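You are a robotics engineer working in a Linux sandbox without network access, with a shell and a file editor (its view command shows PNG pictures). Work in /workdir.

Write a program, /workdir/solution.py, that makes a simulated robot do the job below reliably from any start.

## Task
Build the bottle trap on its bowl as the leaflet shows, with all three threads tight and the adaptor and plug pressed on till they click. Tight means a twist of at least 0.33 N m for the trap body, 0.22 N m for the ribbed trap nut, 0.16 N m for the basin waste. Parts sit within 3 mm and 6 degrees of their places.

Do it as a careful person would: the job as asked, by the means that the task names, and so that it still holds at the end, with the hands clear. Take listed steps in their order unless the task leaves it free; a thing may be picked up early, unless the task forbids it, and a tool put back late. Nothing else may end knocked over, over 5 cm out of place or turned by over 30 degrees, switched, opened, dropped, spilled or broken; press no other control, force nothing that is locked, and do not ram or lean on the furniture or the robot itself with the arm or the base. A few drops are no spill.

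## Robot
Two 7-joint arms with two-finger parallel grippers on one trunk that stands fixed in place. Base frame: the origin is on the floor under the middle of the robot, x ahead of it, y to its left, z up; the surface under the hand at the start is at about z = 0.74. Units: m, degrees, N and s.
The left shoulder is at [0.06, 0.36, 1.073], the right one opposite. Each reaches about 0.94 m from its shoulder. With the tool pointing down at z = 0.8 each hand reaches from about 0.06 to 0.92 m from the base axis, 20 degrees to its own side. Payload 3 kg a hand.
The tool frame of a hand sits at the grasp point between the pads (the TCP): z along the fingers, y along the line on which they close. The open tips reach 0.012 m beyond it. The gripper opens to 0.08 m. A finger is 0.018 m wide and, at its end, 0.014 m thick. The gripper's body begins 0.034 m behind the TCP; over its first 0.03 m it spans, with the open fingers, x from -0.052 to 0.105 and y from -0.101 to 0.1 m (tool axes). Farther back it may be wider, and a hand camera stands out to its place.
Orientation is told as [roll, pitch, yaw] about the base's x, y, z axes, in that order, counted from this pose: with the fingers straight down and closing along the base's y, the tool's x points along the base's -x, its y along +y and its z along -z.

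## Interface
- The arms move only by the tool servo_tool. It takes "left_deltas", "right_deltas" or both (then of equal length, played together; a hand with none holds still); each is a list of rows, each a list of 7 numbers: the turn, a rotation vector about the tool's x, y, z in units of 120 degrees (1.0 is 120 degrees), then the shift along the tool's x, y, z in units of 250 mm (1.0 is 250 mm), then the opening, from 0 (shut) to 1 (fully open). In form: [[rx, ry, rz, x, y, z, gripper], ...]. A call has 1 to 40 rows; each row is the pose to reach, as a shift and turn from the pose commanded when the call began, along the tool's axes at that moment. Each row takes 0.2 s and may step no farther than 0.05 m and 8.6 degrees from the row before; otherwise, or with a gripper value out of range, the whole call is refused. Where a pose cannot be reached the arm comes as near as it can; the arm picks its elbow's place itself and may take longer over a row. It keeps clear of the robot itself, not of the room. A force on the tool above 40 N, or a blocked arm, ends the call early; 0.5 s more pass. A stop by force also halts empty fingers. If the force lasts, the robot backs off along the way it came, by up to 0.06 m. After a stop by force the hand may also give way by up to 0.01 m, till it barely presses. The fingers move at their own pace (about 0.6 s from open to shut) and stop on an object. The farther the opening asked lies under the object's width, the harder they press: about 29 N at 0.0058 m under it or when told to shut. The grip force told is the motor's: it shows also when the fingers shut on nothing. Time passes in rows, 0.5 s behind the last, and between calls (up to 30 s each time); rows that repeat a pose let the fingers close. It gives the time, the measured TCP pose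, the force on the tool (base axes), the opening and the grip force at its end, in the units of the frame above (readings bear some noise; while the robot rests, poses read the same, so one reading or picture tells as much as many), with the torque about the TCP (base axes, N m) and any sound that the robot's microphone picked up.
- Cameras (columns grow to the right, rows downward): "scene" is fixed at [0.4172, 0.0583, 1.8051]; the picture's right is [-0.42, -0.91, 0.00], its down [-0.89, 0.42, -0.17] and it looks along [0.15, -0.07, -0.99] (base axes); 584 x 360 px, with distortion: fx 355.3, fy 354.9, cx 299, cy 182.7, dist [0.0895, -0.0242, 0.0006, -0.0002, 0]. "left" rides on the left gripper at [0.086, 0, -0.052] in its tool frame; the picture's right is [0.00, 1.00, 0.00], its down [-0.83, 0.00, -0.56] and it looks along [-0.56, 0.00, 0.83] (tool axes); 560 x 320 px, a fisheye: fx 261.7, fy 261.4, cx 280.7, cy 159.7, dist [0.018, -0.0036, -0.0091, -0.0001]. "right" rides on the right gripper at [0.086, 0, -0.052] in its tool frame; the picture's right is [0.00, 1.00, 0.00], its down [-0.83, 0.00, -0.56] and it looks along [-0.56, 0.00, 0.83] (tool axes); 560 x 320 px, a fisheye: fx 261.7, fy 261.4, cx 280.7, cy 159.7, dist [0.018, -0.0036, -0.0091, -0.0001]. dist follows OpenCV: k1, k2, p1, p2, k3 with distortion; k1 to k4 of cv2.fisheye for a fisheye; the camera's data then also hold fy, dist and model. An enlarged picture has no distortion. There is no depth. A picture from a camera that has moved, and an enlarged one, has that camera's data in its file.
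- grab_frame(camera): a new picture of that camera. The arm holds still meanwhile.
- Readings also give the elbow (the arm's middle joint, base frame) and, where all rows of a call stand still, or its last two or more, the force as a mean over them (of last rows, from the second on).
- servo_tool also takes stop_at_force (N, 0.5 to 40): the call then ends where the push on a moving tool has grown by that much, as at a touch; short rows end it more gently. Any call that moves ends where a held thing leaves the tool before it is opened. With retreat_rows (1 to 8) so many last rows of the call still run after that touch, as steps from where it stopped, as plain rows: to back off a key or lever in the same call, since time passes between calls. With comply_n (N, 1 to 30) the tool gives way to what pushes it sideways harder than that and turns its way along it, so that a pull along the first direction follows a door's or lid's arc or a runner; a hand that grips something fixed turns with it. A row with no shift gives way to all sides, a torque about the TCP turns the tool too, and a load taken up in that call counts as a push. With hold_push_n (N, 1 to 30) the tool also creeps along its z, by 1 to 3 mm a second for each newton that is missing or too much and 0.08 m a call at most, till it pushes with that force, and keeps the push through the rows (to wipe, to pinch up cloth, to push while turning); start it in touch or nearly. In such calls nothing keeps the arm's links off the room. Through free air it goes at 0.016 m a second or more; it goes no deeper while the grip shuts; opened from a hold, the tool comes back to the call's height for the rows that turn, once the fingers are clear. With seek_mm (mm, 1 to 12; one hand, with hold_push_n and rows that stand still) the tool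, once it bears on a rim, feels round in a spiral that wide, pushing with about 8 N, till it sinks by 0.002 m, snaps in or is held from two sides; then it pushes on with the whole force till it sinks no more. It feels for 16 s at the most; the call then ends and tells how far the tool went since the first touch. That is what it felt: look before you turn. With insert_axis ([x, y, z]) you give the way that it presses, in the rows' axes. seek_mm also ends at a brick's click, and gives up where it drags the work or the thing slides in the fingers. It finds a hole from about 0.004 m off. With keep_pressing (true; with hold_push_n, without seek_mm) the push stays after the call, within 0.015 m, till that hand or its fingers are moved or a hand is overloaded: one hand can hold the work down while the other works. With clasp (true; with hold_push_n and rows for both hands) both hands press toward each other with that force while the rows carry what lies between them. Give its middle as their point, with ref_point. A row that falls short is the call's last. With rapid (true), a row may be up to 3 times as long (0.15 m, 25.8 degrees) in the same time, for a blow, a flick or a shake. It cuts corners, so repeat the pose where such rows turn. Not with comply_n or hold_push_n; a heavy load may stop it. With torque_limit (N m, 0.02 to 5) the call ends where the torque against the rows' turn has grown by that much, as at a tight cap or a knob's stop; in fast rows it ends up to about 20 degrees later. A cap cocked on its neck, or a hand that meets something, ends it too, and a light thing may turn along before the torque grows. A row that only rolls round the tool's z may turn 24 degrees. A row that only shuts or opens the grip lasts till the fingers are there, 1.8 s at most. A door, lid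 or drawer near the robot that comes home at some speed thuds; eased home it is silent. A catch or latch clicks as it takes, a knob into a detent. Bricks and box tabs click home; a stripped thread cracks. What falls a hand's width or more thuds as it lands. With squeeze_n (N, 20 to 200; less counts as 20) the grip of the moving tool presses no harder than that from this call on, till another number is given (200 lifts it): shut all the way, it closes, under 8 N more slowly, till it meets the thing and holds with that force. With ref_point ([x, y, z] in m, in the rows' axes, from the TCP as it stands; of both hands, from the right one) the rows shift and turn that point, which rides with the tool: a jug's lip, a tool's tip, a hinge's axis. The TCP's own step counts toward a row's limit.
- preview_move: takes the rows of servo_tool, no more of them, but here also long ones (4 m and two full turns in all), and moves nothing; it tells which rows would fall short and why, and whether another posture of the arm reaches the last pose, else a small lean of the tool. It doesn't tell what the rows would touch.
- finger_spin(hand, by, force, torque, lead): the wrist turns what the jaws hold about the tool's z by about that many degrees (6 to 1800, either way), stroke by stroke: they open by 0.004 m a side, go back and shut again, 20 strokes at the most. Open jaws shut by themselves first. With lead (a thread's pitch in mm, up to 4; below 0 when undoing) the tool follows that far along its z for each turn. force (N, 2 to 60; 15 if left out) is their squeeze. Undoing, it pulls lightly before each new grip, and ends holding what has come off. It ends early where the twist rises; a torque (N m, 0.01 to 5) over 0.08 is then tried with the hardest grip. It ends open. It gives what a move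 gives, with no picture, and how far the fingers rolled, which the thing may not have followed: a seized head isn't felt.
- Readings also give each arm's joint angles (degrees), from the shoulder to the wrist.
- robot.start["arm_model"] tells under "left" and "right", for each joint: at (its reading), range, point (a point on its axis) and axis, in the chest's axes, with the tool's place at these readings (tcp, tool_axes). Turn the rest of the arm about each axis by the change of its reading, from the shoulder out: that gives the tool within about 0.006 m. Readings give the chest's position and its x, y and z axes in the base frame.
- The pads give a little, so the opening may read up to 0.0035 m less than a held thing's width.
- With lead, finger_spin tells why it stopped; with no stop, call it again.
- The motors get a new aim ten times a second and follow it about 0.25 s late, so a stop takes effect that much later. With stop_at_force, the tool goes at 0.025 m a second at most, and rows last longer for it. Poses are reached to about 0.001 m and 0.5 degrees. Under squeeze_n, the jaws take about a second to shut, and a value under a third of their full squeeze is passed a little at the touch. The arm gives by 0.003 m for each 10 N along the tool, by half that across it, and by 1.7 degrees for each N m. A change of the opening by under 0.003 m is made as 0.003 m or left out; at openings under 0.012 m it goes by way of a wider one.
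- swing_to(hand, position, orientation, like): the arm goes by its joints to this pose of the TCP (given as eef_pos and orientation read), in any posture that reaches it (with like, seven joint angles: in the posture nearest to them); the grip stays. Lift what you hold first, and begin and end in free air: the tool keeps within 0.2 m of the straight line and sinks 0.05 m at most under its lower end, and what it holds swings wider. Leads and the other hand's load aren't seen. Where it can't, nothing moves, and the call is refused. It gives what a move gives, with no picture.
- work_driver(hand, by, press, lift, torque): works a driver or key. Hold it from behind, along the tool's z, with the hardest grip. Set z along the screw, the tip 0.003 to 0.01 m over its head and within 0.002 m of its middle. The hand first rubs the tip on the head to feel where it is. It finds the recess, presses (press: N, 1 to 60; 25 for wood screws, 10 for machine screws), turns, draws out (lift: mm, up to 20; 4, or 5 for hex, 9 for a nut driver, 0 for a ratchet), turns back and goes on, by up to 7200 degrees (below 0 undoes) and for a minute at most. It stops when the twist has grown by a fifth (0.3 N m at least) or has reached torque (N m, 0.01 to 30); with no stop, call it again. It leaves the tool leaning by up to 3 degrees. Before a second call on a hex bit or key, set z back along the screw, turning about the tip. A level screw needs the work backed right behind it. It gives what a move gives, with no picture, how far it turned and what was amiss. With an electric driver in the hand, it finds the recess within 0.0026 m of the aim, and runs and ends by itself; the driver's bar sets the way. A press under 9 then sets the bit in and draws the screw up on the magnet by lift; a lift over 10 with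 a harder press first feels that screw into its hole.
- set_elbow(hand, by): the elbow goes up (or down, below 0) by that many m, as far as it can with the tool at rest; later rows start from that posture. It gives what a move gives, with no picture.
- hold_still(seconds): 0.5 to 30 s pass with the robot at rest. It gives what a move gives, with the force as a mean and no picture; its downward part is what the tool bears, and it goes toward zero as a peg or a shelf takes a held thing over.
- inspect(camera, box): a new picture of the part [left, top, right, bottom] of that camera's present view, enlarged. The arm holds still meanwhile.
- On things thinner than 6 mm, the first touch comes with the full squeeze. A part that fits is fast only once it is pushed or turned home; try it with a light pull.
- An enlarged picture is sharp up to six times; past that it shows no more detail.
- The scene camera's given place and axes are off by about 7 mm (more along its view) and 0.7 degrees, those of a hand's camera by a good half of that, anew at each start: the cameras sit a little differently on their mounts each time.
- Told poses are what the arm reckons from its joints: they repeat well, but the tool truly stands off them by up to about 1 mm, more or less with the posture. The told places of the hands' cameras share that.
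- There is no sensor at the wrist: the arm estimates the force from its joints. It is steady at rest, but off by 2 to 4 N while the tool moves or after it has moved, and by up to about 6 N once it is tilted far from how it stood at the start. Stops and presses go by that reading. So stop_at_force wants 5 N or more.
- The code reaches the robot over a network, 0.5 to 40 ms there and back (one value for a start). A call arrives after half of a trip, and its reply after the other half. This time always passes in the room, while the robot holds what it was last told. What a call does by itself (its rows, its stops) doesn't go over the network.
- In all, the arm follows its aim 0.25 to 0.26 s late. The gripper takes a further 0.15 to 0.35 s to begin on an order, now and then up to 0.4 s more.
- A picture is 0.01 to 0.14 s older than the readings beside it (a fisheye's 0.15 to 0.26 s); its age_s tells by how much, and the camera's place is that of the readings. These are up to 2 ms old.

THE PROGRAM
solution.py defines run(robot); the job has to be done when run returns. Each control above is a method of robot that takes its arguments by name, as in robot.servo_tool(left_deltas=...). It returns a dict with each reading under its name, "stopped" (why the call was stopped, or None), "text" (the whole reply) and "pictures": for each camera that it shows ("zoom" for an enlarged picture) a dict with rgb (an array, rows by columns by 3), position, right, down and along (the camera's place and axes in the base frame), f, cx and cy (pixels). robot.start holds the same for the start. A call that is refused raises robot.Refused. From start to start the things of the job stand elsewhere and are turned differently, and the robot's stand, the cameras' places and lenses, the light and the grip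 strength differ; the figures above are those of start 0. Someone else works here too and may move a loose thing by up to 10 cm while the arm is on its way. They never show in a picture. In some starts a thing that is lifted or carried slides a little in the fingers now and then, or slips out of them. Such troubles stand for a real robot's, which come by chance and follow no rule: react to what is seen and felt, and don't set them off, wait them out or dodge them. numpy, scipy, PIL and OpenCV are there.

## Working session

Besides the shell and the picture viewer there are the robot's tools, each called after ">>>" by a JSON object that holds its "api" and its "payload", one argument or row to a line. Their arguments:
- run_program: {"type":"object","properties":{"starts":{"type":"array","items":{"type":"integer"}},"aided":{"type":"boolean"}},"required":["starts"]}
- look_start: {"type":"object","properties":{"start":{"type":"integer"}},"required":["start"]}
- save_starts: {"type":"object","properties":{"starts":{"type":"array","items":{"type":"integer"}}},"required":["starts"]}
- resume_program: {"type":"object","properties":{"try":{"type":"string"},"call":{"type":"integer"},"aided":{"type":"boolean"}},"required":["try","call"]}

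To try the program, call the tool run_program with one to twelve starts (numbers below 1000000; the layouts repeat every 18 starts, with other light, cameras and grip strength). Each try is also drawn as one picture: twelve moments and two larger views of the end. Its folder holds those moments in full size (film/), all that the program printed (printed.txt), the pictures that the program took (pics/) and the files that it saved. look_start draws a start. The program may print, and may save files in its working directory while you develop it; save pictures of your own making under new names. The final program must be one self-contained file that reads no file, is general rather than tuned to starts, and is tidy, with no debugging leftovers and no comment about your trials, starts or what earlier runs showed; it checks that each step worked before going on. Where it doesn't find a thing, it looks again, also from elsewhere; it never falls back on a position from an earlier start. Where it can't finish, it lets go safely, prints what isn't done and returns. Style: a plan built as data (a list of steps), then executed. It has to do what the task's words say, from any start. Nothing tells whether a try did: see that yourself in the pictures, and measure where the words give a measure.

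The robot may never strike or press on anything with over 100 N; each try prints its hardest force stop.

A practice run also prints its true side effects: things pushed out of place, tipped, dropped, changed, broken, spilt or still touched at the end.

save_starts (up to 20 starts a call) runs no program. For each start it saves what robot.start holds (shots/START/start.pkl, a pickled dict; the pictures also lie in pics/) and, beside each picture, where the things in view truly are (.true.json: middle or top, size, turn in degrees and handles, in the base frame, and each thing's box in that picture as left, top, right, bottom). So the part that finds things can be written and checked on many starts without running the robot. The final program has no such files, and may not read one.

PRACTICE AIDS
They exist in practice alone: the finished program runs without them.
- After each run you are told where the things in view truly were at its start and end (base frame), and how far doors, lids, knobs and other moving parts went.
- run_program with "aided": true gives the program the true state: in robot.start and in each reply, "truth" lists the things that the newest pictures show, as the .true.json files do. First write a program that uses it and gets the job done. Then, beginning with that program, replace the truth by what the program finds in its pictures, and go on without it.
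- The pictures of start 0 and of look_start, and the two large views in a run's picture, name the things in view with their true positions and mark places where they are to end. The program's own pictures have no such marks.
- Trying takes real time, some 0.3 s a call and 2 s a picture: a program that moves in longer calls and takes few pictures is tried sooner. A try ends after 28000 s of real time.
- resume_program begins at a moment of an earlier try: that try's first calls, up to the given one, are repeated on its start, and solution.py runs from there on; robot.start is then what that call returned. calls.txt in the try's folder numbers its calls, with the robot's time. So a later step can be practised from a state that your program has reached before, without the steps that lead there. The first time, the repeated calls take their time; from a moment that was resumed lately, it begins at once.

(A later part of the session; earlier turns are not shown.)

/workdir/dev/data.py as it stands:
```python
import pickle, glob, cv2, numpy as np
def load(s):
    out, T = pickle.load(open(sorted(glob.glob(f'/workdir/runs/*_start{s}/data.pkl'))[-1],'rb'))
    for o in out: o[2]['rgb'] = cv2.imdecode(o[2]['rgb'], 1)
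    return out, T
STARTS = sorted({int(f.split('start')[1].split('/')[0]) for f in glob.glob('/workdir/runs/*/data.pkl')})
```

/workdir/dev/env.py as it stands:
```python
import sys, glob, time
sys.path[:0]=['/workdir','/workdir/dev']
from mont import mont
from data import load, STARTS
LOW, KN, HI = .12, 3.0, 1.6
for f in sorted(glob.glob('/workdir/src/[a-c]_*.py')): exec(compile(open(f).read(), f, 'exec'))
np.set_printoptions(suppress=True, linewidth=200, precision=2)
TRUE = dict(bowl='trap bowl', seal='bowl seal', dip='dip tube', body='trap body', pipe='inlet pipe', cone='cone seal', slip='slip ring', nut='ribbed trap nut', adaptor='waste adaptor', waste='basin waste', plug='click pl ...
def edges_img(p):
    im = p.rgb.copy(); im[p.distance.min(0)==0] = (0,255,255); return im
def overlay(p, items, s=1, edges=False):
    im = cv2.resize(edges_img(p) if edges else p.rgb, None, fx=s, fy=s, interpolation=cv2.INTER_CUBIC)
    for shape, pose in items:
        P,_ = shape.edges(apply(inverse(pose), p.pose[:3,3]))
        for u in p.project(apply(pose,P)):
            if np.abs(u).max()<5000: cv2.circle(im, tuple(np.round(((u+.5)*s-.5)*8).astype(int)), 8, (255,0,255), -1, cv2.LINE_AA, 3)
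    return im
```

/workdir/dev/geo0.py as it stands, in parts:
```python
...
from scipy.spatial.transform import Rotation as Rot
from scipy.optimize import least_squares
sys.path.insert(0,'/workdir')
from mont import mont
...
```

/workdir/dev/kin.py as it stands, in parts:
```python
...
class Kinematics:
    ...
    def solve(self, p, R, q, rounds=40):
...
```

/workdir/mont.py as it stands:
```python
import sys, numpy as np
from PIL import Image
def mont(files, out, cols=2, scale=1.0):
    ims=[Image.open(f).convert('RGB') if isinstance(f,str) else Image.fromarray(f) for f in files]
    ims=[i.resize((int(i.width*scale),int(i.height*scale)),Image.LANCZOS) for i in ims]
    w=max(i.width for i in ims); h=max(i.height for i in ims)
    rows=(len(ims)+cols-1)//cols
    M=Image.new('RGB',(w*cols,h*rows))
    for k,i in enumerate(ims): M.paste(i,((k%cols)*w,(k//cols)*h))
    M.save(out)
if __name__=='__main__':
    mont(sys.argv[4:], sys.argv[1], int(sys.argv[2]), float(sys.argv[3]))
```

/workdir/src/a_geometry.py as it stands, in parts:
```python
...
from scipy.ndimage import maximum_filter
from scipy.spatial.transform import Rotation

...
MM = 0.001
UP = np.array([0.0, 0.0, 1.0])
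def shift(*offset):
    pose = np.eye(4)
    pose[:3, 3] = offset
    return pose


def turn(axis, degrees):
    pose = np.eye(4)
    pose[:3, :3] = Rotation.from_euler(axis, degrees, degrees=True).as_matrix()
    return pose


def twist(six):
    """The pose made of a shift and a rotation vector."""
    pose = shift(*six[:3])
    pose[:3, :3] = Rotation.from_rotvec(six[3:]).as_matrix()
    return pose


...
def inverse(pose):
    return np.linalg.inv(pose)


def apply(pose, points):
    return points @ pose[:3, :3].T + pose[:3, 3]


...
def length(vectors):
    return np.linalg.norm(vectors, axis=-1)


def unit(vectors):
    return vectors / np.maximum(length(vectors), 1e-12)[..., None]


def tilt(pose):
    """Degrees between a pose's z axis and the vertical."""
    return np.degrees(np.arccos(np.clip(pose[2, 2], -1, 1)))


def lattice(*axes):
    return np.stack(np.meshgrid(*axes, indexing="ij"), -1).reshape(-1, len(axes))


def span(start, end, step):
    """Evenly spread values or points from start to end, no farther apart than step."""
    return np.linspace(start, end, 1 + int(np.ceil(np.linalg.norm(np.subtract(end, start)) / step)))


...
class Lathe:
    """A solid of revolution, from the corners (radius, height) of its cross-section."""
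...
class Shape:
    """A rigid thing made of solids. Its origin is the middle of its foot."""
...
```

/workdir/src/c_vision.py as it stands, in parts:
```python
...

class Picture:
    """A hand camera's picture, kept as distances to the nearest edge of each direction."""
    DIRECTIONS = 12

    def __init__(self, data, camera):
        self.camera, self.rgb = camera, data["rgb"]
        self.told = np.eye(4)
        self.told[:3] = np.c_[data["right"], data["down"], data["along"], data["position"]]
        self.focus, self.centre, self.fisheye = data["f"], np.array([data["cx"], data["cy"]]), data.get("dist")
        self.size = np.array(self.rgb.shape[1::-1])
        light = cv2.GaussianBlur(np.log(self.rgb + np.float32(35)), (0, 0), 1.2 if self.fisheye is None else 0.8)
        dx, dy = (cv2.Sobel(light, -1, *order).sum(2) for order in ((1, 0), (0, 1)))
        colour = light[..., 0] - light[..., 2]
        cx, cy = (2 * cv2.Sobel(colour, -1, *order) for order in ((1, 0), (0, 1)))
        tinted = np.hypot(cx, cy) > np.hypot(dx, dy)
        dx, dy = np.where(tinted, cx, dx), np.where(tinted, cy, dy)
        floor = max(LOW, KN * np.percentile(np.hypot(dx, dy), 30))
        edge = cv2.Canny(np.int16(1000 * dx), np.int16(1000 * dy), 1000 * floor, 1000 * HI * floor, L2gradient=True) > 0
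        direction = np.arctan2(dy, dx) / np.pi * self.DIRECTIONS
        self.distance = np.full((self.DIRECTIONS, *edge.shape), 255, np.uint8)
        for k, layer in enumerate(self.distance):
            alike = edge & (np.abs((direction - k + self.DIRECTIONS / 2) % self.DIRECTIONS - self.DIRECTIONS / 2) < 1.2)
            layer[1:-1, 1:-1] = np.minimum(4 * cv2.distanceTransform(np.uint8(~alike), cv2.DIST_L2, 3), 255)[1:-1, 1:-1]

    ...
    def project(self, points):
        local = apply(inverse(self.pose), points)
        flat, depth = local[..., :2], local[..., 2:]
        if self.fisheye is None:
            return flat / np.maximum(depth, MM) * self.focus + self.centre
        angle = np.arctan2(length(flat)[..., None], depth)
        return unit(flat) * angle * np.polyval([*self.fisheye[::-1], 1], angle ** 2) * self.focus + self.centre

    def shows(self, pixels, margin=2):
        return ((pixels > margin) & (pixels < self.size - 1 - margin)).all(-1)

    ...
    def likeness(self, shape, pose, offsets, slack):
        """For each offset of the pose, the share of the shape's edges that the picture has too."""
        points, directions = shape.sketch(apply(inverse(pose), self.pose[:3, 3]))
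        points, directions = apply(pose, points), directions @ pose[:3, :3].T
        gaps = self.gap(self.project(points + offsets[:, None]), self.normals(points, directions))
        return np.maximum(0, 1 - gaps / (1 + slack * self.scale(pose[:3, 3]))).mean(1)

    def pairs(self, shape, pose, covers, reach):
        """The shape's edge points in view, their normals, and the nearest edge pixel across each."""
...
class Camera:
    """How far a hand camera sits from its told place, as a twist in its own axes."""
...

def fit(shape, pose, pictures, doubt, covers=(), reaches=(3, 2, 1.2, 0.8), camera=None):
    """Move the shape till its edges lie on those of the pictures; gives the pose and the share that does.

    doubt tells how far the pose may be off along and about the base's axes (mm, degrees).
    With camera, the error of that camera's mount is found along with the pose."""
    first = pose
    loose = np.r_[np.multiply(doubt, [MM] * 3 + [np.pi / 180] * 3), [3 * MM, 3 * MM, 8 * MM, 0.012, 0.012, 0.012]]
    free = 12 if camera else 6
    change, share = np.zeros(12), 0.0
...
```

View /workdir/view/a.png

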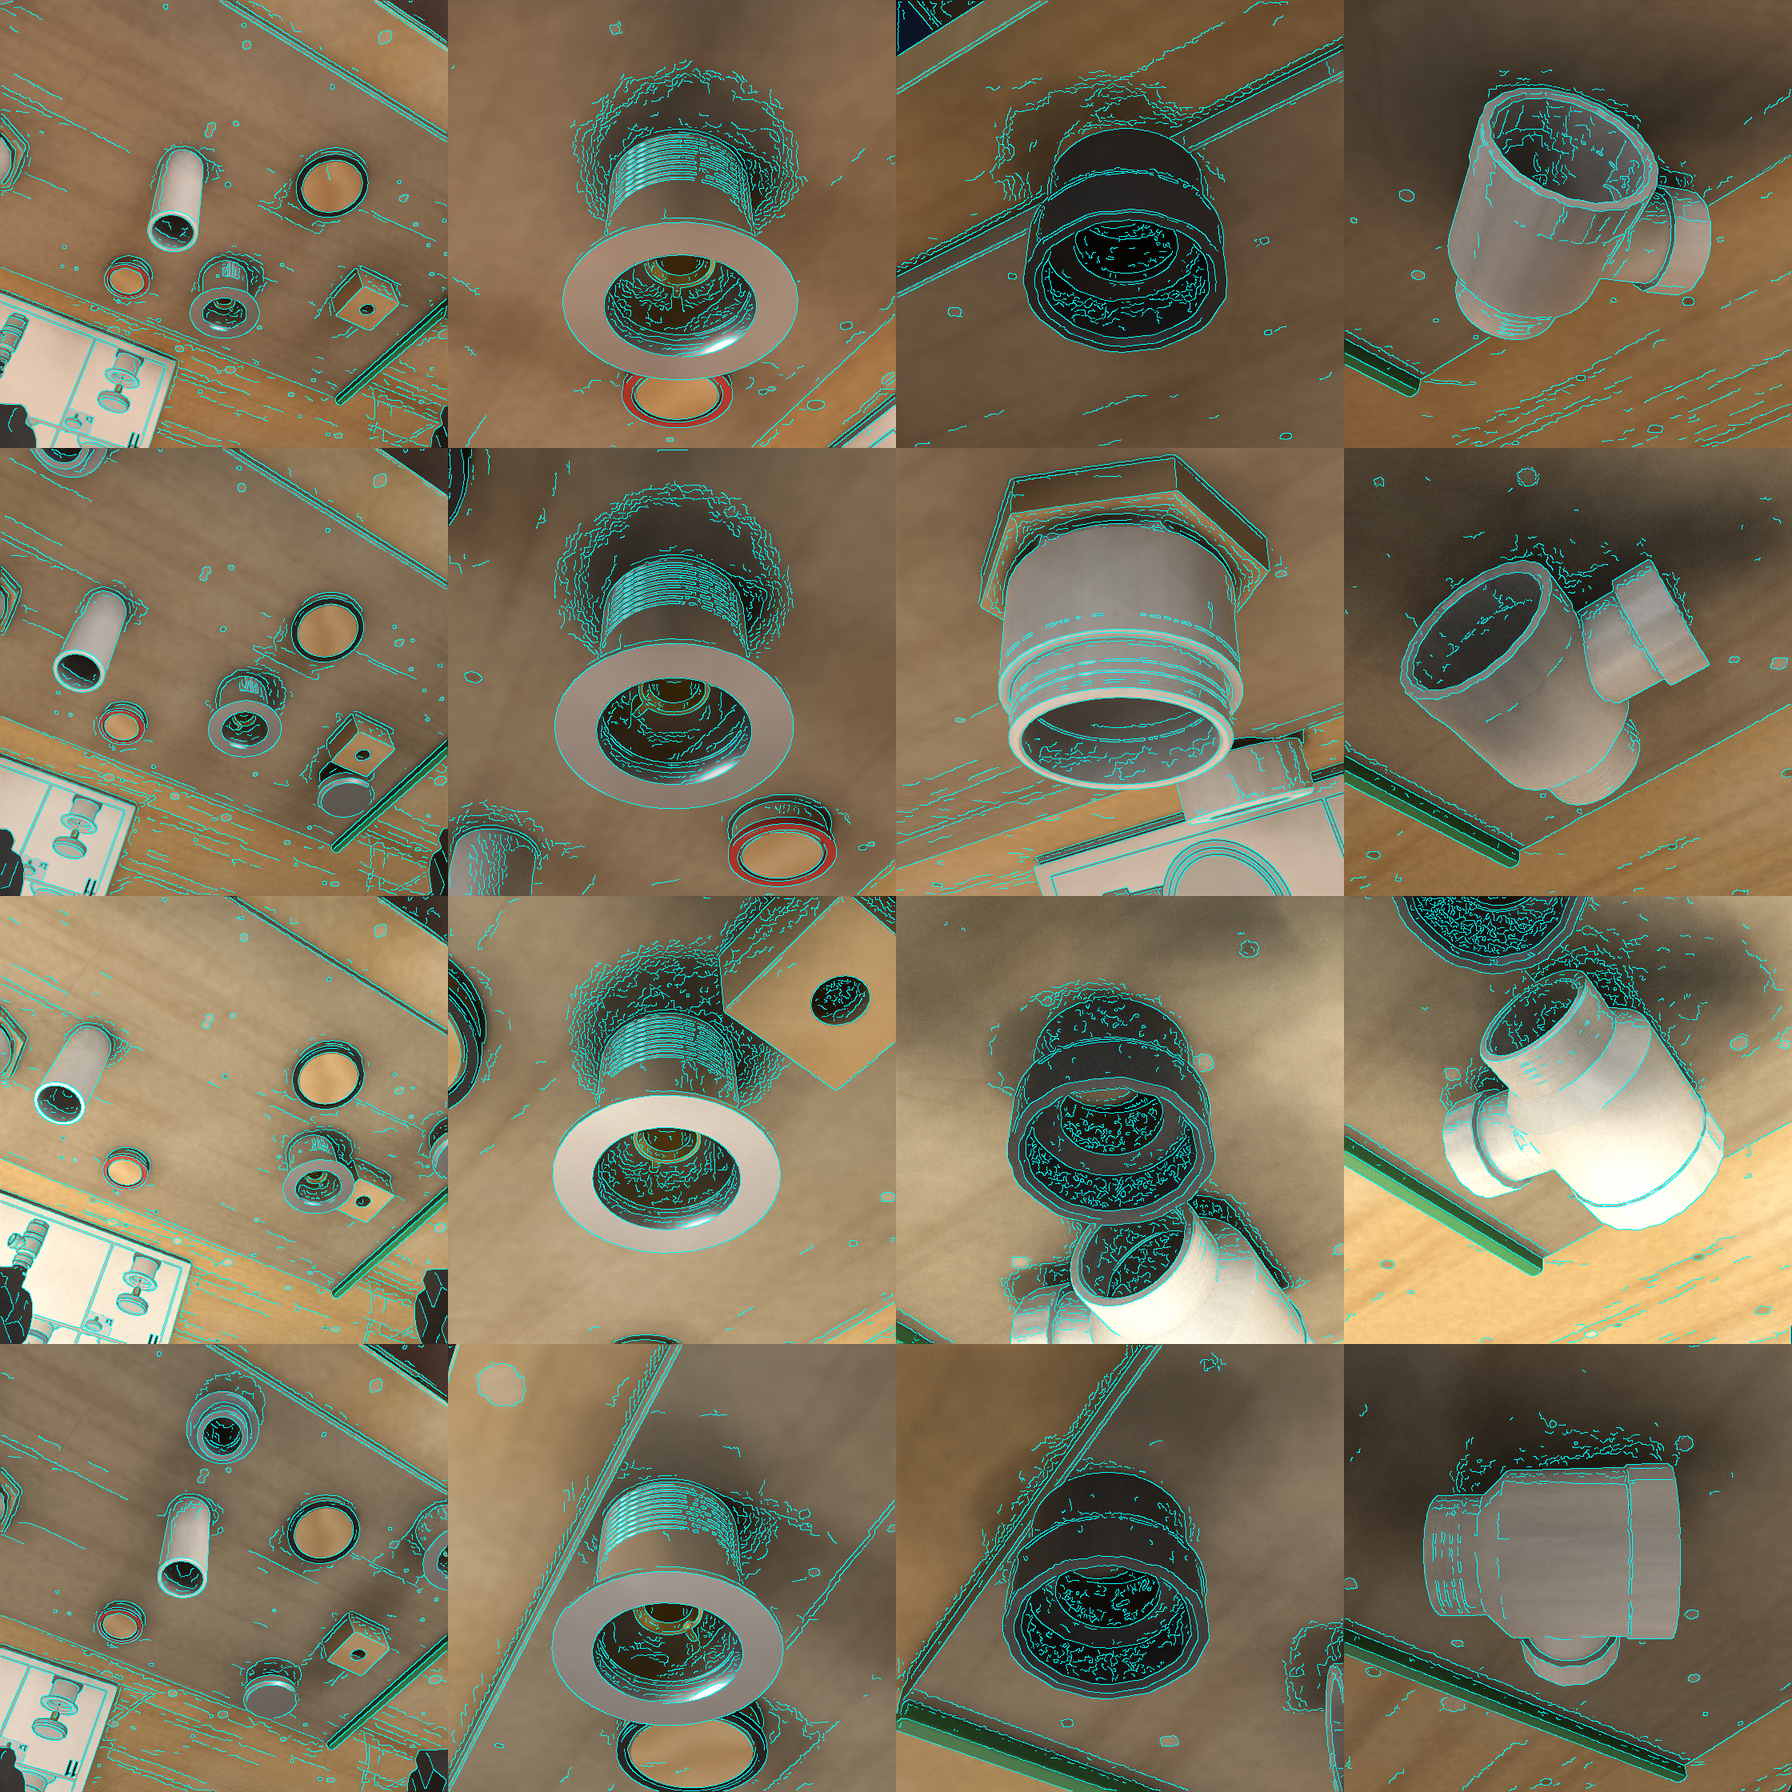

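```bash
cd /workdir; python3 - <<'E'
import re
s=open('src/c_vision.py').read()
a=s.index("        light = cv2.GaussianBlur"); b=s.index("        direction = np.arctan2")
s=s[:a]+'''        light = np.sqrt(self.rgb + np.float32(10)) @ np.float32([[0.33, 0.6], [0.33, 0], [0.33, -0.6]])
        fine, broad = (gradient(light, blur * (1 if self.fisheye is None else 0.6)) for blur in (1.2, 3.5))
        floor = max(LOW, KN * np.percentile(length(fine), 30))
        crisp = length(fine) - length(broad) > floor / 2
        dx, dy = np.moveaxis(np.int16(200 * fine), 2, 0).copy()
        edge = crisp & (cv2.Canny(dx, dy, 200 * floor, 200 * HI * floor, L2gradient=True) > 0)
'''+s[b:]
s=s.replace('''class Picture:''','''def gradient(layers, blur):
    """Each pixel's slope in whichever layer is the steepest there."""
    layers = cv2.GaussianBlur(layers, (0, 0), blur)
    slopes = np.stack([cv2.Sobel(layers, -1, 1, 0), cv2.Sobel(layers, -1, 0, 1)], -1)
    return np.take_along_axis(slopes, length(slopes).argmax(2)[..., None, None], 2)[:, :, 0]


class Picture:''')
open('src/c_vision.py','w').write(s)
E
sed -i 's/^LOW, KN, HI = .*/LOW, KN, HI = .3, 3.0, 1.6/' dev/env.py
cat > dev/t1.py <<'E'
exec(open('/workdir/dev/env.py').read())
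ims=[]
for s in (109,115,116):
    o,T=load(s); cam=Camera(np.zeros(6))
    for tag,k in (('tile',3),('basin waste',0),('waste adaptor',0),('click plug',0)):
        x=([x for x in o if x[0]==tag] or [x for x in o if x[0]=="cal"])[k]; t=time.time(); p=Picture(x[2],cam); ims.append(edges_img(p)[60:500,60:500])
print(time.time()-t)
mont(ims,'/workdir/view/a.png',4,.8)
E
python3 dev/t1.py
```

```text
0.11186647415161133
```

View /workdir/view/a.png

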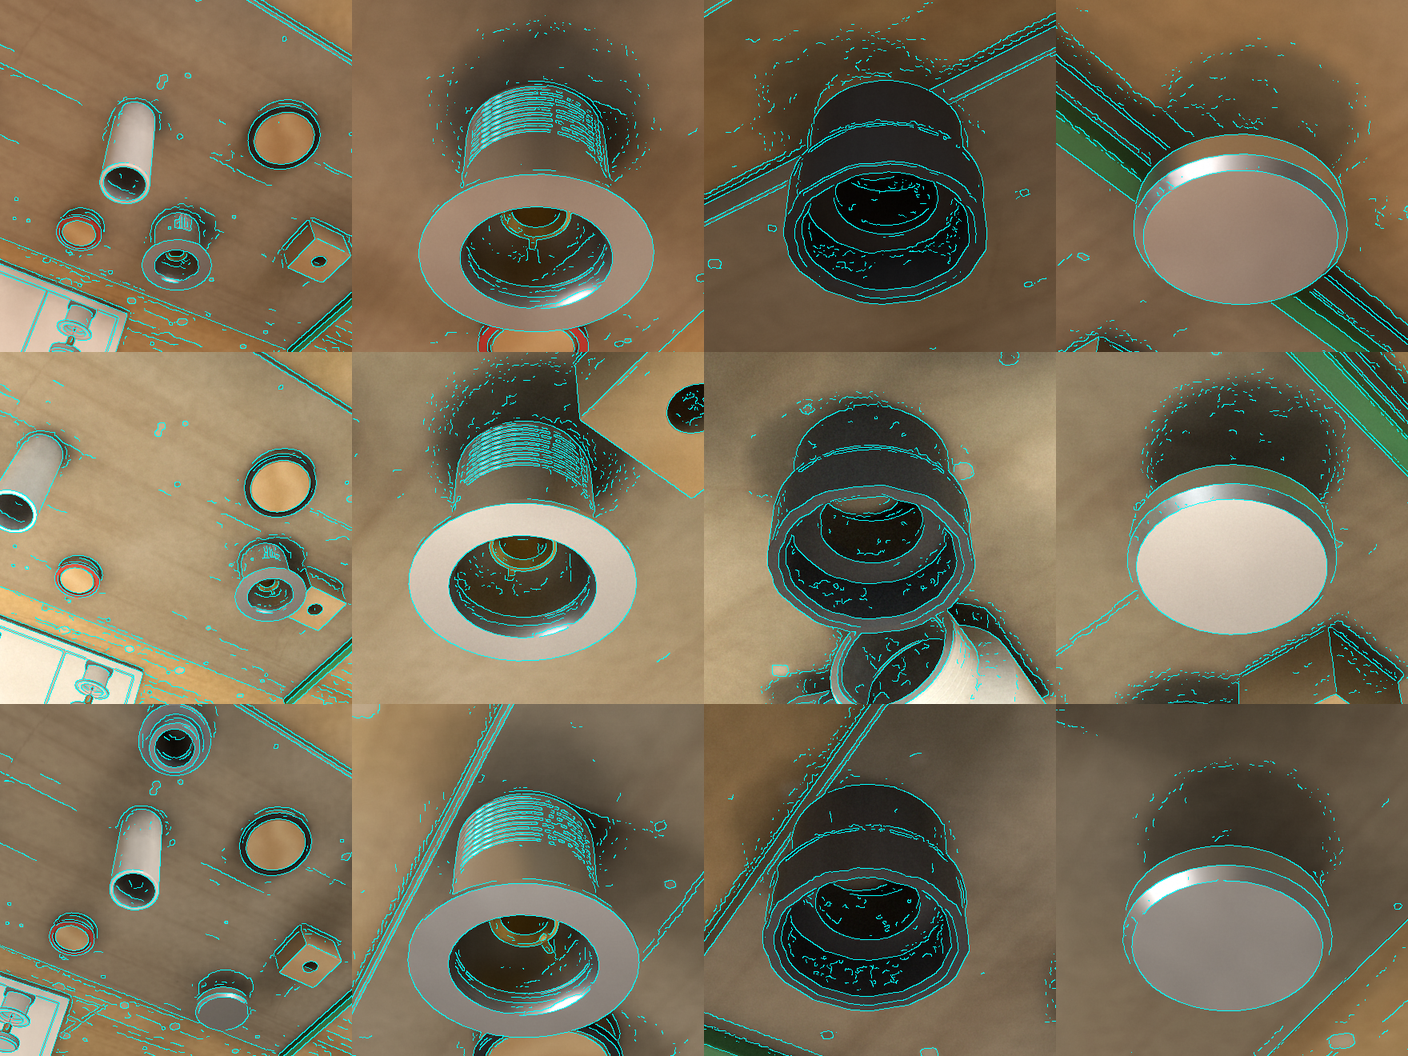

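```bash
cd /workdir; python3 - <<'E'
s=open('src/c_vision.py').read()
a=s.index("def fit(")
s=s[:a]+'''def fit(shape, pose, pictures, doubt, covers=(), reaches=(2.5, 1.6, 1.0, 0.7)):
    """Move the shape till its edges lie on those of the pictures; gives the pose and the share that does.

    doubt tells how far the pose may be off along and about the base's axes (mm, degrees)."""
    stiffness = np.multiply(doubt, [MM] * 3 + [np.pi / 180] * 3) ** -2.0
    change, share = np.zeros(6), 0.0
    for reach in np.multiply(reaches, MM):
        middle = apply(pose, shape.middle)
        slopes, misses, count = [], [], 0
        for picture in pictures:
            points, normals, targets, matched = picture.pairs(shape, pose, covers, reach)
            count += len(points)
            points, normals, targets = points[matched], normals[matched], targets[matched]
            pixels, scale = picture.project(points), picture.scale(middle)
            pull = np.stack([((picture.project(points + 1e-5 * axis) - pixels) * normals).sum(1)
                             for axis in np.eye(3)], 1) / (1e-5 * scale)
            slopes.append(np.c_[pull, np.cross(points - middle, pull)])
            misses.append(((targets - pixels) * normals).sum(1) / scale)
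        slopes, misses = np.vstack(slopes), np.concatenate(misses)
        if len(misses) < 20:
            return pose, 0.0
        step = np.zeros(6)
        for _ in range(5):
            weights = (1 + ((misses - slopes @ step) / (0.6 * reach)) ** 2) ** -2 / MM ** 2
            step = np.linalg.solve(slopes.T * weights @ slopes + np.diag(stiffness),
                                   slopes.T @ (weights * misses) - stiffness * change)
        change += step
        pose = shift(*middle) @ twist(step) @ shift(*-middle) @ pose
        share = (np.abs(misses - slopes @ step) < 0.7 * reach).sum() / count
    return pose, share


def search(shape, poses, pictures, reach, step, depth, keep=1):
    """The best few of these poses after sliding each level by up to reach, then along the line of sight."""
    level = lattice(*[span(-reach, reach, step)] * 2, [0])
    found = []
    for pose in poses:
        scores = pictures[0].likeness(shape, pose, level, 1.2 * step)
        found.append((scores.max(), shift(*level[scores.argmax()]) @ pose))
    best = []
    for _, pose in sorted(found, key=lambda item: -item[0])[:keep]:
        sight = unit(apply(pose, shape.middle) - pictures[0].pose[:3, 3])
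        near = lattice(*[[-step / 2, 0, step / 2]] * 2, [0])
        offsets = (span(-depth, depth, step)[:, None, None] * sight + near).reshape(-1, 3)
        scores = sum(picture.likeness(shape, pose, offsets, step) for picture in pictures)
        best.append(shift(*offsets[scores.argmax()]) @ pose)
    return best


def calibrate(camera, sightings, height):
    """Find a camera's mount from where one fixed point seemed to be in its pictures; gives that point."""
    local = [apply(inverse(picture.pose), point) for picture, point in sightings]

    def misses(unknown):
        error, point = unknown[:6], unknown[6:]
        gaps = [apply(inverse(picture.told @ twist(error)), point) - seen
                for (picture, _), seen in zip(sightings, local)]
        return np.r_[np.ravel(gaps / (np.array([0.3, 0.3, 1.0]) * MM)), (point[2] - height) / (ZD * MM),
                     error / [6 * MM, 6 * MM, 15 * MM, 0.015, 0.015, 0.015]]

    solution = least_squares(misses, np.r_[camera.error, sightings[0][1]], loss="soft_l1", x_scale=MM).x
    camera.error = solution[:6]
    return solution[6:]
'''
open('src/c_vision.py','w').write(s)
s=open('src/a_geometry.py').read()
s=s.replace("from scipy.spatial","from scipy.optimize import least_squares\nfrom scipy.spatial")
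open('src/a_geometry.py','w').write(s)
E
cat >> dev/env.py <<'E'
ZD=1.0
def true_pose(T, n):
    t = T[TRUE[n]]
    if t['tilt'] > 3: return None
    return shift(*t['centre'][:2], t['foot_top_z'][0])
def calib(o, T, verbose=False):
    cams = {}; B = SHAPES['bowl']; tp = true_pose(T,'bowl')
    for side in ('left','right'):
        cam = cams[side] = Camera(np.zeros(6)); pics = [Picture(x[2], cam) for x in o if x[0]=='cal' and x[1]==side]
        for rnd in range(2):
            S=[]; Q=[]
            for p in pics:
                pose = search(B,[tp],[p],.012 if rnd==0 else .002,.0015,.014 if rnd==0 else .002)[0]
                pose,q = fit(B,pose,[p],(5,5,5,1,1,1)); S.append((p,apply(pose,UP*.045))); Q.append(q)
            pt = calibrate(cam,S,.797)
        if verbose: print(side,'err',cam.error*[1e3,1e3,1e3,57.3,57.3,57.3],'bowl',(pt-apply(tp,UP*.045))*1e3,'q',np.array(Q),'\n   ',' '.join(str(np.round((x-pt)@p.pose[:3,:3]*1e3,1)) for p,x in S))
    return cams
E
cat > dev/t2.py <<'E'
exec(open('/workdir/dev/env.py').read())
import pickle
C={}; R={}
for s in STARTS:
    o,T=load(s); t=time.time(); cams=calib(o,T,True); C[s]={k:v.error for k,v in cams.items()}
    for n,tn in TRUE.items():
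        tp=true_pose(T,n)
        if tp is None: continue
        for x in o:
            if x[0]==tn:
                p=Picture(x[2],cams[x[1]]); pose=search(SHAPES[n],[tp],[p],.004,.001,.003)[0]
                pose,q=fit(SHAPES[n],pose,[p],(5,5,5,3,3,3)); d=apply(pose,SHAPES[n].middle)-apply(tp,SHAPES[n].middle)
                R.setdefault(n,[]).append([*(d@p.pose[:3,:3]*1e3),tilt(pose),q])
pickle.dump(C,open('/workdir/dev/cams.pkl','wb'))
for n,v in R.items(): v=np.array(v); print(n,len(v),v.mean(0),v.std(0),v[:,4].min())
E
time python3 dev/t2.py
```

```text
left err [-0.02 -4.97  5.21 -0.24 -0.83 -0.61] bowl [-1.06 -0.09  0.16] q [0.81 0.8  0.72 0.77 0.71 0.87] 
    [ 0.5  0.6 -0.7] [ 0.   0.2 -0.7] [0.1 0.6 0.8] [-1.8  0.7 -2.3] [-0.2  0.2 -0.4] [ 0.3  0.3 -2.7]
right err [-0.7  -4.84  2.03 -0.51 -0.18 -0.42] bowl [-0.37  0.41 -1.52] q [0.84 0.76 0.75 0.81 0.77 0.83] 
    [-0.4 -0.2  0.2] [0.2 0.3 0. ] [0.3 0.2 1.2] [ 0.1  0.1 -1. ] [0.4 0.1 0.1] [ 0.8 -0.1 -2.2]
left err [-2.55  0.25 -5.49 -0.05 -0.68  0.65] bowl [-1.25 -0.16  0.54] q [0.81 0.67 0.72 0.79 0.72 0.86] 
    [-0.5  0.5  1. ] [0.9 0.  1.4] [ 0.9 -0.7  2. ] [-0.2 -0.4 -0.9] [ 0.5 -0.2  1.6] [ 0.5 -0.7 -1.1]
right err [-2.81  0.86  6.74  0.4  -0.41 -0.74] bowl [-1.14 -0.78 -0.48] q [0.47 0.76 0.76 0.81 0.7  0.54] 
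    [-0.7  0.3  0.3] [-0.4  0.3 -0.9] [-0.4  0.2  0.2] [-0.8  0.7 -1.9] [-0.3 -0.1  0.2] [ 1.8  0.4 -2.7]
left err [ 1.64  2.76  7.32  0.27 -0.58 -0.44] bowl [0.29 0.28 0.89] q [0.85 0.79 0.75 0.83 0.73 0.84] 
    [-0.5  0.7 -0. ] [ 0.  -0.2  0.4] [-0.1 -0.4  0.9] [-0.4 -0.  -0.8] [0.2 0.2 1.2] [ 3.1 -0.1 -1.6]
right err [-0.57  0.81  7.44  0.52 -0.54 -0.69] bowl [ 0.44 -0.72  1.01] q [0.82 0.71 0.73 0.79 0.74 0.84] 
    [0.1 0.4 0.6] [-0.1 -0.3  0.2] [-0.2 -0.2  1.3] [-1.   0.1 -1. ] [-0.2 -0.   0.2] [ 0.1 -0.1 -1.5]
left err [ 1.86 -0.55  0.37 -0.48 -0.48 -0.36] bowl [-1.   -0.26 -0.23] q [0.87 0.77 0.71 0.72 0.75] 
    [-0.2  0.2 -0.9] [-0.2  0.5  1. ] [-0.1  0.   1.6] [-0.2  0.3  0.9] [ 0.3  0.  -3.1]
right err [ 3.52  4.62  2.77  0.27 -0.5  -0.33] bowl [ 0.39  0.23 -0.49] q [0.87 0.72 0.81 0.74 0.82] 
    [-0.9  0.  -0.4] [-0.5 -0.2  0.6] [-0.6  0.2  0.9] [0.5 0.3 0.1] [-0.1 -0.  -3.4]
left err [ 1.78 -5.18  1.18 -0.26  0.09 -0.31] bowl [0.18 0.22 1.81] q [0.84 0.79 0.74 0.87] 
    [-0.6  0.8  0.1] [ 0.1  0.2 -0.2] [ 0.1 -0.  -0.1] [ 0.1  0.2 -1. ]
right err [ 4.91 -2.37  2.49  0.34 -0.46 -1.33] bowl [-0.85  0.21 -0.48] q [0.81 0.8  0.79 0.81 0.75 0.84] 
    [0.6 0.1 0.2] [-0.1 -0.2 -0.2] [-0.3 -0.5  1.8] [-1.5  0.3 -0.6] [-1.   0.5  1.5] [ 0.4 -0.2 -1.3]
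left err [ 1.41  1.81 -3.4  -0.04 -0.67 -0.07] bowl [0.52 0.55 0.19] q [0.82 0.74 0.73 0.81 0.72 0.84] 
    [-0.1 -0.  -0. ] [-0.4 -0.1  0.8] [-0.4  0.   0.3] [-1.  -0.2 -1. ] [-0.2  0.   0.4] [ 0.3 -0.1 -1. ]
right err [ 0.09  2.72  2.46  0.37 -0.05 -0.81] bowl [-0.03  0.37 -0.37] q [0.83 0.76 0.75 0.81 0.77 0.88] 
    [-0.4  0.2  0.1] [ 0.1  0.  -0.1] [ 0.  -0.2  1.5] [-0.2  0.2 -0.8] [0.1 0.1 0.4] [ 0.4 -0.1 -1.1]
seal 12 [-0.42  0.02 -0.34  0.48  0.83] [0.73 0.61 0.8  0.26 0.04] 0.7715736040609137
dip 10 [-0.46  0.07  1.14  0.8   0.88] [0.49 0.8  0.84 0.16 0.02] 0.8464912280701754
pipe 12 [-0.4   0.27  1.24  0.77  0.9 ] [0.63 0.96 0.95 0.24 0.04] 0.8315217391304348
cone 12 [-0.31 -0.34  1.05  0.59  0.9 ] [0.85 0.6  0.7  0.16 0.01] 0.8832116788321168
slip 12 [-0.62 -0.43  1.65  0.52  0.89] [0.66 0.93 0.79 0.29 0.01] 0.8732394366197183
nut 8 [-0.13 -0.29  1.52  1.13  0.77] [0.6  0.55 0.87 0.13 0.01] 0.7566137566137566
adaptor 10 [-0.14 -0.93  1.42  0.68  0.7 ] [0.44 0.49 0.8  0.31 0.02] 0.6653696498054474
waste 12 [-0.58  0.69  1.01  0.81  0.83] [0.75 0.7  0.72 0.25 0.02] 0.7754237288135594
plug 12 [-0.4   1.17  0.98  0.49  0.9 ] [0.74 0.67 0.52 0.29 0.02] 0.8625
real	0m23.483s
user	0m23.482s
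sys	0m0.292s
```

```bash
cd /workdir; cat > dev/bundle.py <<'E'
exec(open('/workdir/dev/env.py').read())
import pickle, scipy.sparse as sp, scipy.sparse.linalg as sl
C=pickle.load(open('/workdir/dev/cams.pkl','rb'))
obs=[]; poses={}; cams={}
for s in STARTS:
    o,T=load(s)
    for side in ('left','right'): cams[s,side]=Camera(C[s][side].copy())
    for n,tn in TRUE.items():
        tp=true_pose(T,n)
        xs=[x for x in o if x[0]==tn or (n=='bowl' and x[0]=='cal')]
        if not xs: continue
        ps=[Picture(x[2],cams[s,x[1]]) for x in xs]
        if tp is None:
            if n!='body': continue
            t=T[tn]; B=SHAPES[n]
            cand=[shift(*t['centre'][:2],.779)@turn('z',t['yaw'])@turn('y',9)@turn('x',a)@shift(-.014,0,-.038) for a in (90,-90)]
            tp,q=max((fit(B,c,ps,(5,5,5,8,8,8),reaches=(4,3,2,1.5,1,.7)) for c in search(B,cand,ps,.008,.002,.006,2)),key=lambda x:x[1]); print(s,'body',q,tilt(tp),tp[:3,0],apply(tp,B.middle))
        poses[s,n]=tp
        for x,p in zip(xs,ps):
            pose=search(SHAPES[n],[tp],[p],.003,.001,.002)[0]; pose,q=fit(SHAPES[n],pose,[p],(5,5,1,.3,.3,.3))
            if q>.6: obs.append([s,n,x[1],p,apply(pose,SHAPES[n].middle)-apply(tp,SHAPES[n].middle)])
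sec={(n,j):so.section.copy() for n,S in SHAPES.items() for j,so in enumerate(S.solids)}; sec0={k:v.copy() for k,v in sec.items()}
idx={}; N=0
def alloc(k,m):
    global N; idx[k]=np.arange(N,N+m); N+=m
for k,v in sec.items(): alloc(k,v.size)
for k in cams: alloc(('c',k),6)
for k in poses: alloc(('p',k),6)
for i in range(len(obs)): alloc(('o',i),3)
for it,reach in enumerate((1.5,1.2,1.0,.8,.7,.6,.6)):
    rows=[];cols=[];vals=[];rhs=[];M=0; stat={}
    def add(J,c,r):
        global M; J=np.atleast_2d(J); i,j=np.nonzero(J); rows.append(i+M); cols.append(np.array(c)[j]); vals.append(J[i,j]); rhs.append(np.atleast_1d(r)); M+=len(J)
    for i,(s,n,side,p,sh) in enumerate(obs):
        S=SHAPES[n]; pose=shift(*sh)@poses[s,n]; mid=apply(pose,S.middle)
        P,nr,tg,m=p.pairs(S,pose,(),reach*MM); Pall=P; P,nr,tg=P[m],nr[m],tg[m]; px=p.project(P); sc=p.scale(mid)
        pull=np.stack([((p.project(P+1e-5*a)-px)*nr).sum(1) for a in np.eye(3)],1)/(1e-5*sc); miss=((tg-px)*nr).sum(1)/sc
        E=p.pose; J=[pull,np.cross(P-mid,pull),pull,-pull@E[:3,:3],-np.cross(P-E[:3,3],pull)@E[:3,:3]]; c=[idx['p',(s,n)],idx['o',i],idx['c',(s,side)]]
        for j,so in enumerate(S.solids):
            F=pose@so.place; L=apply(inverse(F),P); rz=np.c_[np.hypot(L[:,0],L[:,1]),L[:,2]]; pl=pull@F[:3,:3]; g=np.c_[(pl[:,:2]*unit(L[:,:2])).sum(1),pl[:,2]]
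            Js=np.zeros((len(P),len(so.section),2)); done=np.zeros(len(P),bool)
            for k,(a,b) in enumerate(so.sides):
                t=np.clip((rz-a)@(b-a)/((b-a)@(b-a)),0,1); on=(length(rz-a-t[:,None]*(b-a))<1e-6)&~done; done|=on
                Js[on,k]+=g[on]*(1-t[on,None]); Js[on,(k+1)%len(so.section)]+=g[on]*t[on,None]
            J.append(Js.reshape(len(P),-1)); c.append(idx[n,j])
            La=apply(inverse(F),Pall); ra=np.c_[np.hypot(La[:,0],La[:,1]),La[:,2]]
            for k,a in enumerate(so.section):
                on=length(ra-a)<1e-6; st=stat.setdefault((n,j),np.zeros((len(so.section),2))); st[k]+=on.sum(),(on&m).sum()
        w=1/(1+(miss/(.5*reach*MM))**2)/(.5*MM)
        add(np.hstack(J)*w[:,None],np.concatenate(c),miss*w); add(np.eye(3)/(.4*MM),idx['o',i],-sh/(.4*MM))
    for k,v in sec.items():
        add(np.eye(v.size)/(1*MM),idx[k],(sec0[k]-v).ravel()/(1*MM)); I=idx[k].reshape(-1,2)
        for a in range(len(v)):
            for d in (0,1):
                if sec0[k][a,d]==sec0[k][a-1,d]: add([1e5,-1e5],[I[a,d],I[a-1,d]],(v[a-1,d]-v[a,d])*1e5)
                if sec0[k][a,d]==0: add([1e6],[I[a,d]],0)
    for k,c in cams.items(): sg=np.array([4e-3,4e-3,8e-3,.01,.01,.01]); add(np.diag(1/sg),idx['c',k],-c.error/sg)
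    for (s,n),v in poses.items(): add(np.diag([10,10,1e5,1e4,1e4,1e4] if n!='body' else [10,10,10,1,1,1]),idx['p',(s,n)],np.zeros(6))
    A=sp.csr_matrix((np.concatenate(vals),(np.concatenate(rows),np.concatenate(cols))),shape=(M,N)); x=sl.spsolve((A.T@A).tocsc(),A.T@np.concatenate(rhs))
    for k in sec: sec[k]=np.where(sec0[k]==0,0,sec[k]+x[idx[k]].reshape(-1,2))
    for k,c in cams.items(): c.error=c.error+x[idx['c',k]]
    for k in poses: mid=apply(poses[k],SHAPES[k[1]].middle); poses[k]=shift(*mid)@twist(x[idx['p',k]])@shift(*-mid)@poses[k]
    for i,ob in enumerate(obs): ob[4]=ob[4]+x[idx['o',i]]
    for n,S in SHAPES.items(): SHAPES[n]=Shape(*[Lathe(*(sec[n,j]/MM),place=so.place) for j,so in enumerate(S.solids)])
for k,v in sec.items(): print(k,', '.join('(%g, %g)'%tuple(np.round(a/MM,1)) for a in v),'\n      seen',' '.join('%d:%d%%'%(a,100*b/max(a,1)) for a,b in stat[k]))
for k,c in cams.items(): print(k,c.error*[1e3,1e3,1e3,57.3,57.3,57.3])
sh=np.array([o[4]@o[3].pose[:3,:3] for o in obs])*1e3; print(sh.mean(0),sh.std(0))
for n in SHAPES: print(n,np.mean([o[4]@o[3].pose[:3,:3]*1e3 for o in obs if o[1]==n],0),end='; ')
pickle.dump(({s:{sd:cams[s,sd].error for sd in('left','right')} for s in STARTS},poses),open('/workdir/dev/bundle.pkl','wb'))
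E
time python3 dev/bundle.py
```

```text
109 body 0.5956937799043063 91.23927917000778 [ 0.86  0.48 -0.16] [ 0.69 -0.33  0.78]
112 body 0.6040189125295509 90.68608315082588 [ 0.22  0.96 -0.18] [ 0.55 -0.36  0.78]
115 body 0.5777537796976242 91.38751717215901 [-0.15 -0.98 -0.16] [ 0.76 -0.32  0.78]
116 body 0.6894865525672371 90.84780268227568 [ 0.61 -0.78 -0.16] [ 0.68 -0.46  0.78]
121 body 0.6115023474178404 92.0521298036831 [-0.83  0.54 -0.15] [ 0.48 -0.43  0.78]
('bowl', 0) (0, 9.9), (27, 9.9), (27, 39.4), (24, 39.4), (24, 51), (21.5, 51), (21.5, 13.5), (0, 13.5) 
      seen 0:0% 2055:81% 2784:96% 1875:95% 4026:87% 3564:97% 1019:29% 0:0%
('seal', 0) (24.3, 0.2), (28.1, 0.2), (28, 2.5), (24.3, 2.5) 
      seen 426:99% 399:96% 852:98% 732:99%
('dip', 0) (10.6, 0), (13, 0), (13, 32), (23.5, 32), (23.5, 33.8), (16, 33.8), (16, 47.5), (12.5, 47.5), (12.5, 34.4), (10.6, 34.4) 
      seen 0:0% 167:95% 0:0% 295:82% 440:96% 208:92% 410:96% 320:96% 112:77% 106:83%
('body', 0) (25.5, 0), (28.4, 0), (28.4, 14.1), (27.6, 14.1), (27.6, 51.9), (20, 60), (20, 75.9), (17.3, 75.9), (17.3, 59.2), (25.5, 51) 
      seen 272:73% 497:91% 357:67% 206:86% 371:71% 181:50% 381:85% 222:78% 17:41% 17:70%
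('body', 1) (14, 22.1), (16.6, 22.1), (16.6, 42), (19.3, 42), (19.4, 55.9), (15.7, 55.9), (15.7, 44.3), (14, 44.3) 
      seen 10:20% 32:71% 140:86% 267:77% 319:89% 120:91% 4:100% 0:0%
('pipe', 0) (13.9, 0), (16.1, 0), (16.1, 87.1), (13.9, 87.1) 
      seen 0:0% 248:91% 492:93% 420:98%
('cone', 0) (16.4, 0), (19.1, 0), (20, 4.1), (16.4, 4.1) 
      seen 263:96% 250:98% 612:99% 504:99%
('slip', 0) (16.4, 0), (20, 0), (20, 2.6), (16.4, 2.6) 
      seen 276:98% 306:95% 612:98% 504:98%
('nut', 0) (20.9, 0), (24.4, 0), (24.4, 18.7), (16.3, 18.7), (16.3, 17), (20.9, 17) 
      seen 134:88% 242:95% 496:94% 336:94% 187:83% 0:0%
('adaptor', 0) (16.3, 0), (21, 0), (21, 21.5), (24.4, 21.5), (24.4, 35.1), (20, 35.1), (20, 21.7), (12.9, 21.7), (12.9, 18.1), (16.3, 18.1) 
      seen 97:77% 261:90% 0:0% 301:89% 620:90% 510:80% 228:83% 214:97% 167:40% 0:0%
('waste', 0) (17.6, 0), (20.2, 0), (20.2, 45.7), (29.1, 45.7), (29.1, 47.1), (19, 47.1), (17.6, 44.1) 
      seen 0:0% 304:98% 0:0% 424:90% 888:97% 576:91% 381:61%
('plug', 0) (0, 0), (6.4, 0), (6.4, 23.8), (26, 23.8), (26, 30.9), (23.5, 33.5), (0, 33.5) 
      seen 0:0% 13:61% 0:0% 378:85% 698:93% 720:97% 0:0%
(109, 'left') [-1.91 -4.17  3.08 -0.04 -0.04 -0.34]
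(109, 'right') [-1.98 -3.02 -1.82 -0.12  0.16 -0.4 ]
(111, 'left') [-2.88  0.4  -7.11  0.2  -0.47  0.36]
(111, 'right') [-4.13  0.92  4.52  0.35  0.11 -0.35]
(112, 'left') [ 0.81  1.75  6.1   0.14 -0.34  0.45]
(112, 'right') [-1.91 -0.5   6.04  0.34  0.02 -0.34]
(115, 'left') [-0.5   2.43 -0.87  0.35  0.48 -0.84]
(115, 'right') [ 1.19  4.8   0.47  0.3   0.27 -0.24]
(116, 'left') [ 1.28 -5.5   0.36  0.09  0.2  -0.46]
(116, 'right') [ 3.26 -3.   -0.09 -0.06  0.03 -0.53]
(121, 'left') [-0.21  2.24 -5.66  0.23 -0.27 -0.06]
(121, 'right') [-0.55  2.93 -0.05  0.44  0.17 -0.56]
[ 0.  0. -0.] [0.33 0.36 0.16]
bowl [-0.02 -0.04 -0.01]; seal [-0.04 -0.05  0.  ]; dip [-0.02  0.05  0.  ]; body [0.1  0.04 0.04]; pipe [0.1  0.09 0.01]; cone [ 0.03  0.16 -0.  ]; slip [-0.   -0.15  0.  ]; nut [0.03 0.07 0.  ]; adaptor [-0.01 -0.19 -0.01]; waste [-0.01  0.16  0.01]; plug [-0.02  0.05 -0.01]; 
real	0m29.694s
user	0m28.574s
sys	0m1.397s
```

```bash
cd /workdir; cat > src/b_parts.py <<'E'
# ---------------------------------------------------------------- the kit

SHAPES = {
    "bowl": Shape(Lathe((0, 10), (27, 10), (27, 39.4), (24, 39.4), (24, 51), (21.5, 51), (21.5, 13.5), (0, 13.5))),
    "seal": Shape(Lathe((24.3, 0.2), (28, 0.2), (28, 2.5), (24.3, 2.5))),
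    "dip": Shape(Lathe((10.6, 0), (13, 0), (13, 32), (23.5, 32), (23.5, 33.8), (16, 33.8), (16, 47.5), (12.5, 47.5), (12.5, 34.4), (10.6, 34.4))),
    "body": Shape(Lathe((25.5, 0), (28.4, 0), (28.4, 14.1), (27.6, 14.1), (27.6, 52), (20, 60), (20, 75.9), (17.3, 75.9), (17.3, 59.2), (25.5, 51)),
                  Lathe((14, 22), (16.6, 22), (16.6, 42), (19.3, 42), (19.3, 56), (15.7, 56), (15.7, 44.3), (14, 44.3), place=shift(0, 0, 0.035) @ turn("y", 90))),
    "pipe": Shape(Lathe((13.9, 0), (16.1, 0), (16.1, 87.1), (13.9, 87.1))),
    "cone": Shape(Lathe((16.4, 0), (19.1, 0), (20, 4.1), (16.4, 4.1))),
    "slip": Shape(Lathe((16.4, 0), (20, 0), (20, 2.6), (16.4, 2.6))),
    "nut": Shape(Lathe((20.9, 0), (24.4, 0), (24.4, 18.7), (16.3, 18.7), (16.3, 17), (20.9, 17))),
    "adaptor": Shape(Lathe((16.3, 0), (21, 0), (21, 21.5), (24.4, 21.5), (24.4, 35.1), (20, 35.1), (20, 21.7), (12.9, 21.7), (12.9, 18.1), (16.3, 18.1))),
    "waste": Shape(Lathe((17.6, 0), (20.2, 0), (20.2, 45.7), (29.1, 45.7), (29.1, 47.1), (19, 47.1), (17.6, 44.1))),
    "plug": Shape(Lathe((0, 0), (6.3, 0), (6.3, 23.8), (26, 23.8), (26, 30.9), (23.5, 33.5), (0, 33.5))),
}
E
cat >> dev/env.py <<'E'
import pickle
def cameras(s): return {k:Camera(v.copy()) for k,v in pickle.load(open('/workdir/dev/bundle.pkl','rb'))[0][s].items()}
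E
cat > dev/t3.py <<'E'
exec(open('/workdir/dev/env.py').read())
out={.752:[],.779:[]}
G=lattice(np.arange(-.17,.17,.001),np.arange(-.45,.45,.001),[0]).reshape(340,900,3)
for s in STARTS:
    o,T=load(s); cams=cameras(s); b=np.array([*T['trap bowl']['centre'][:2],0])-[.035,0,0]
    for x in o:
        if x[0]=='tile':
            p=Picture(x[2],cams[x[1]])
            for z in out:
                uv=p.project(G+b+[0,0,z]).astype(np.float32); im=cv2.remap(p.rgb,uv[...,0],uv[...,1],cv2.INTER_LINEAR).astype(np.float16); im[~p.shows(uv)]=np.nan; out[z].append(im)
ims=[]
for z in out:
    im=np.nan_to_num(np.nanmedian(np.array(out[z],np.float32),0)).astype(np.uint8); im=cv2.resize(im,None,fx=1.8,fy=1.8)
    for y in range(-400,401,100): cv2.line(im,(int((y+450)*1.8),0),(int((y+450)*1.8),12),(255,255,255))
    for y in range(-150,151,50): cv2.line(im,(0,int((y+170)*1.8)),(12,int((y+170)*1.8)),(255,255,255))
    ims.append(im)
mont(ims,'/workdir/view/a.png',1,1)
E
python3 dev/t3.py 2>&1 | tail -2
```

```text
/workdir/dev/t3.py:13: RuntimeWarning: All-NaN slice encountered
  im=np.nan_to_num(np.nanmedian(np.array(out[z],np.float32),0)).astype(np.uint8); im=cv2.resize(im,None,fx=1.8,fy=1.8)
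```

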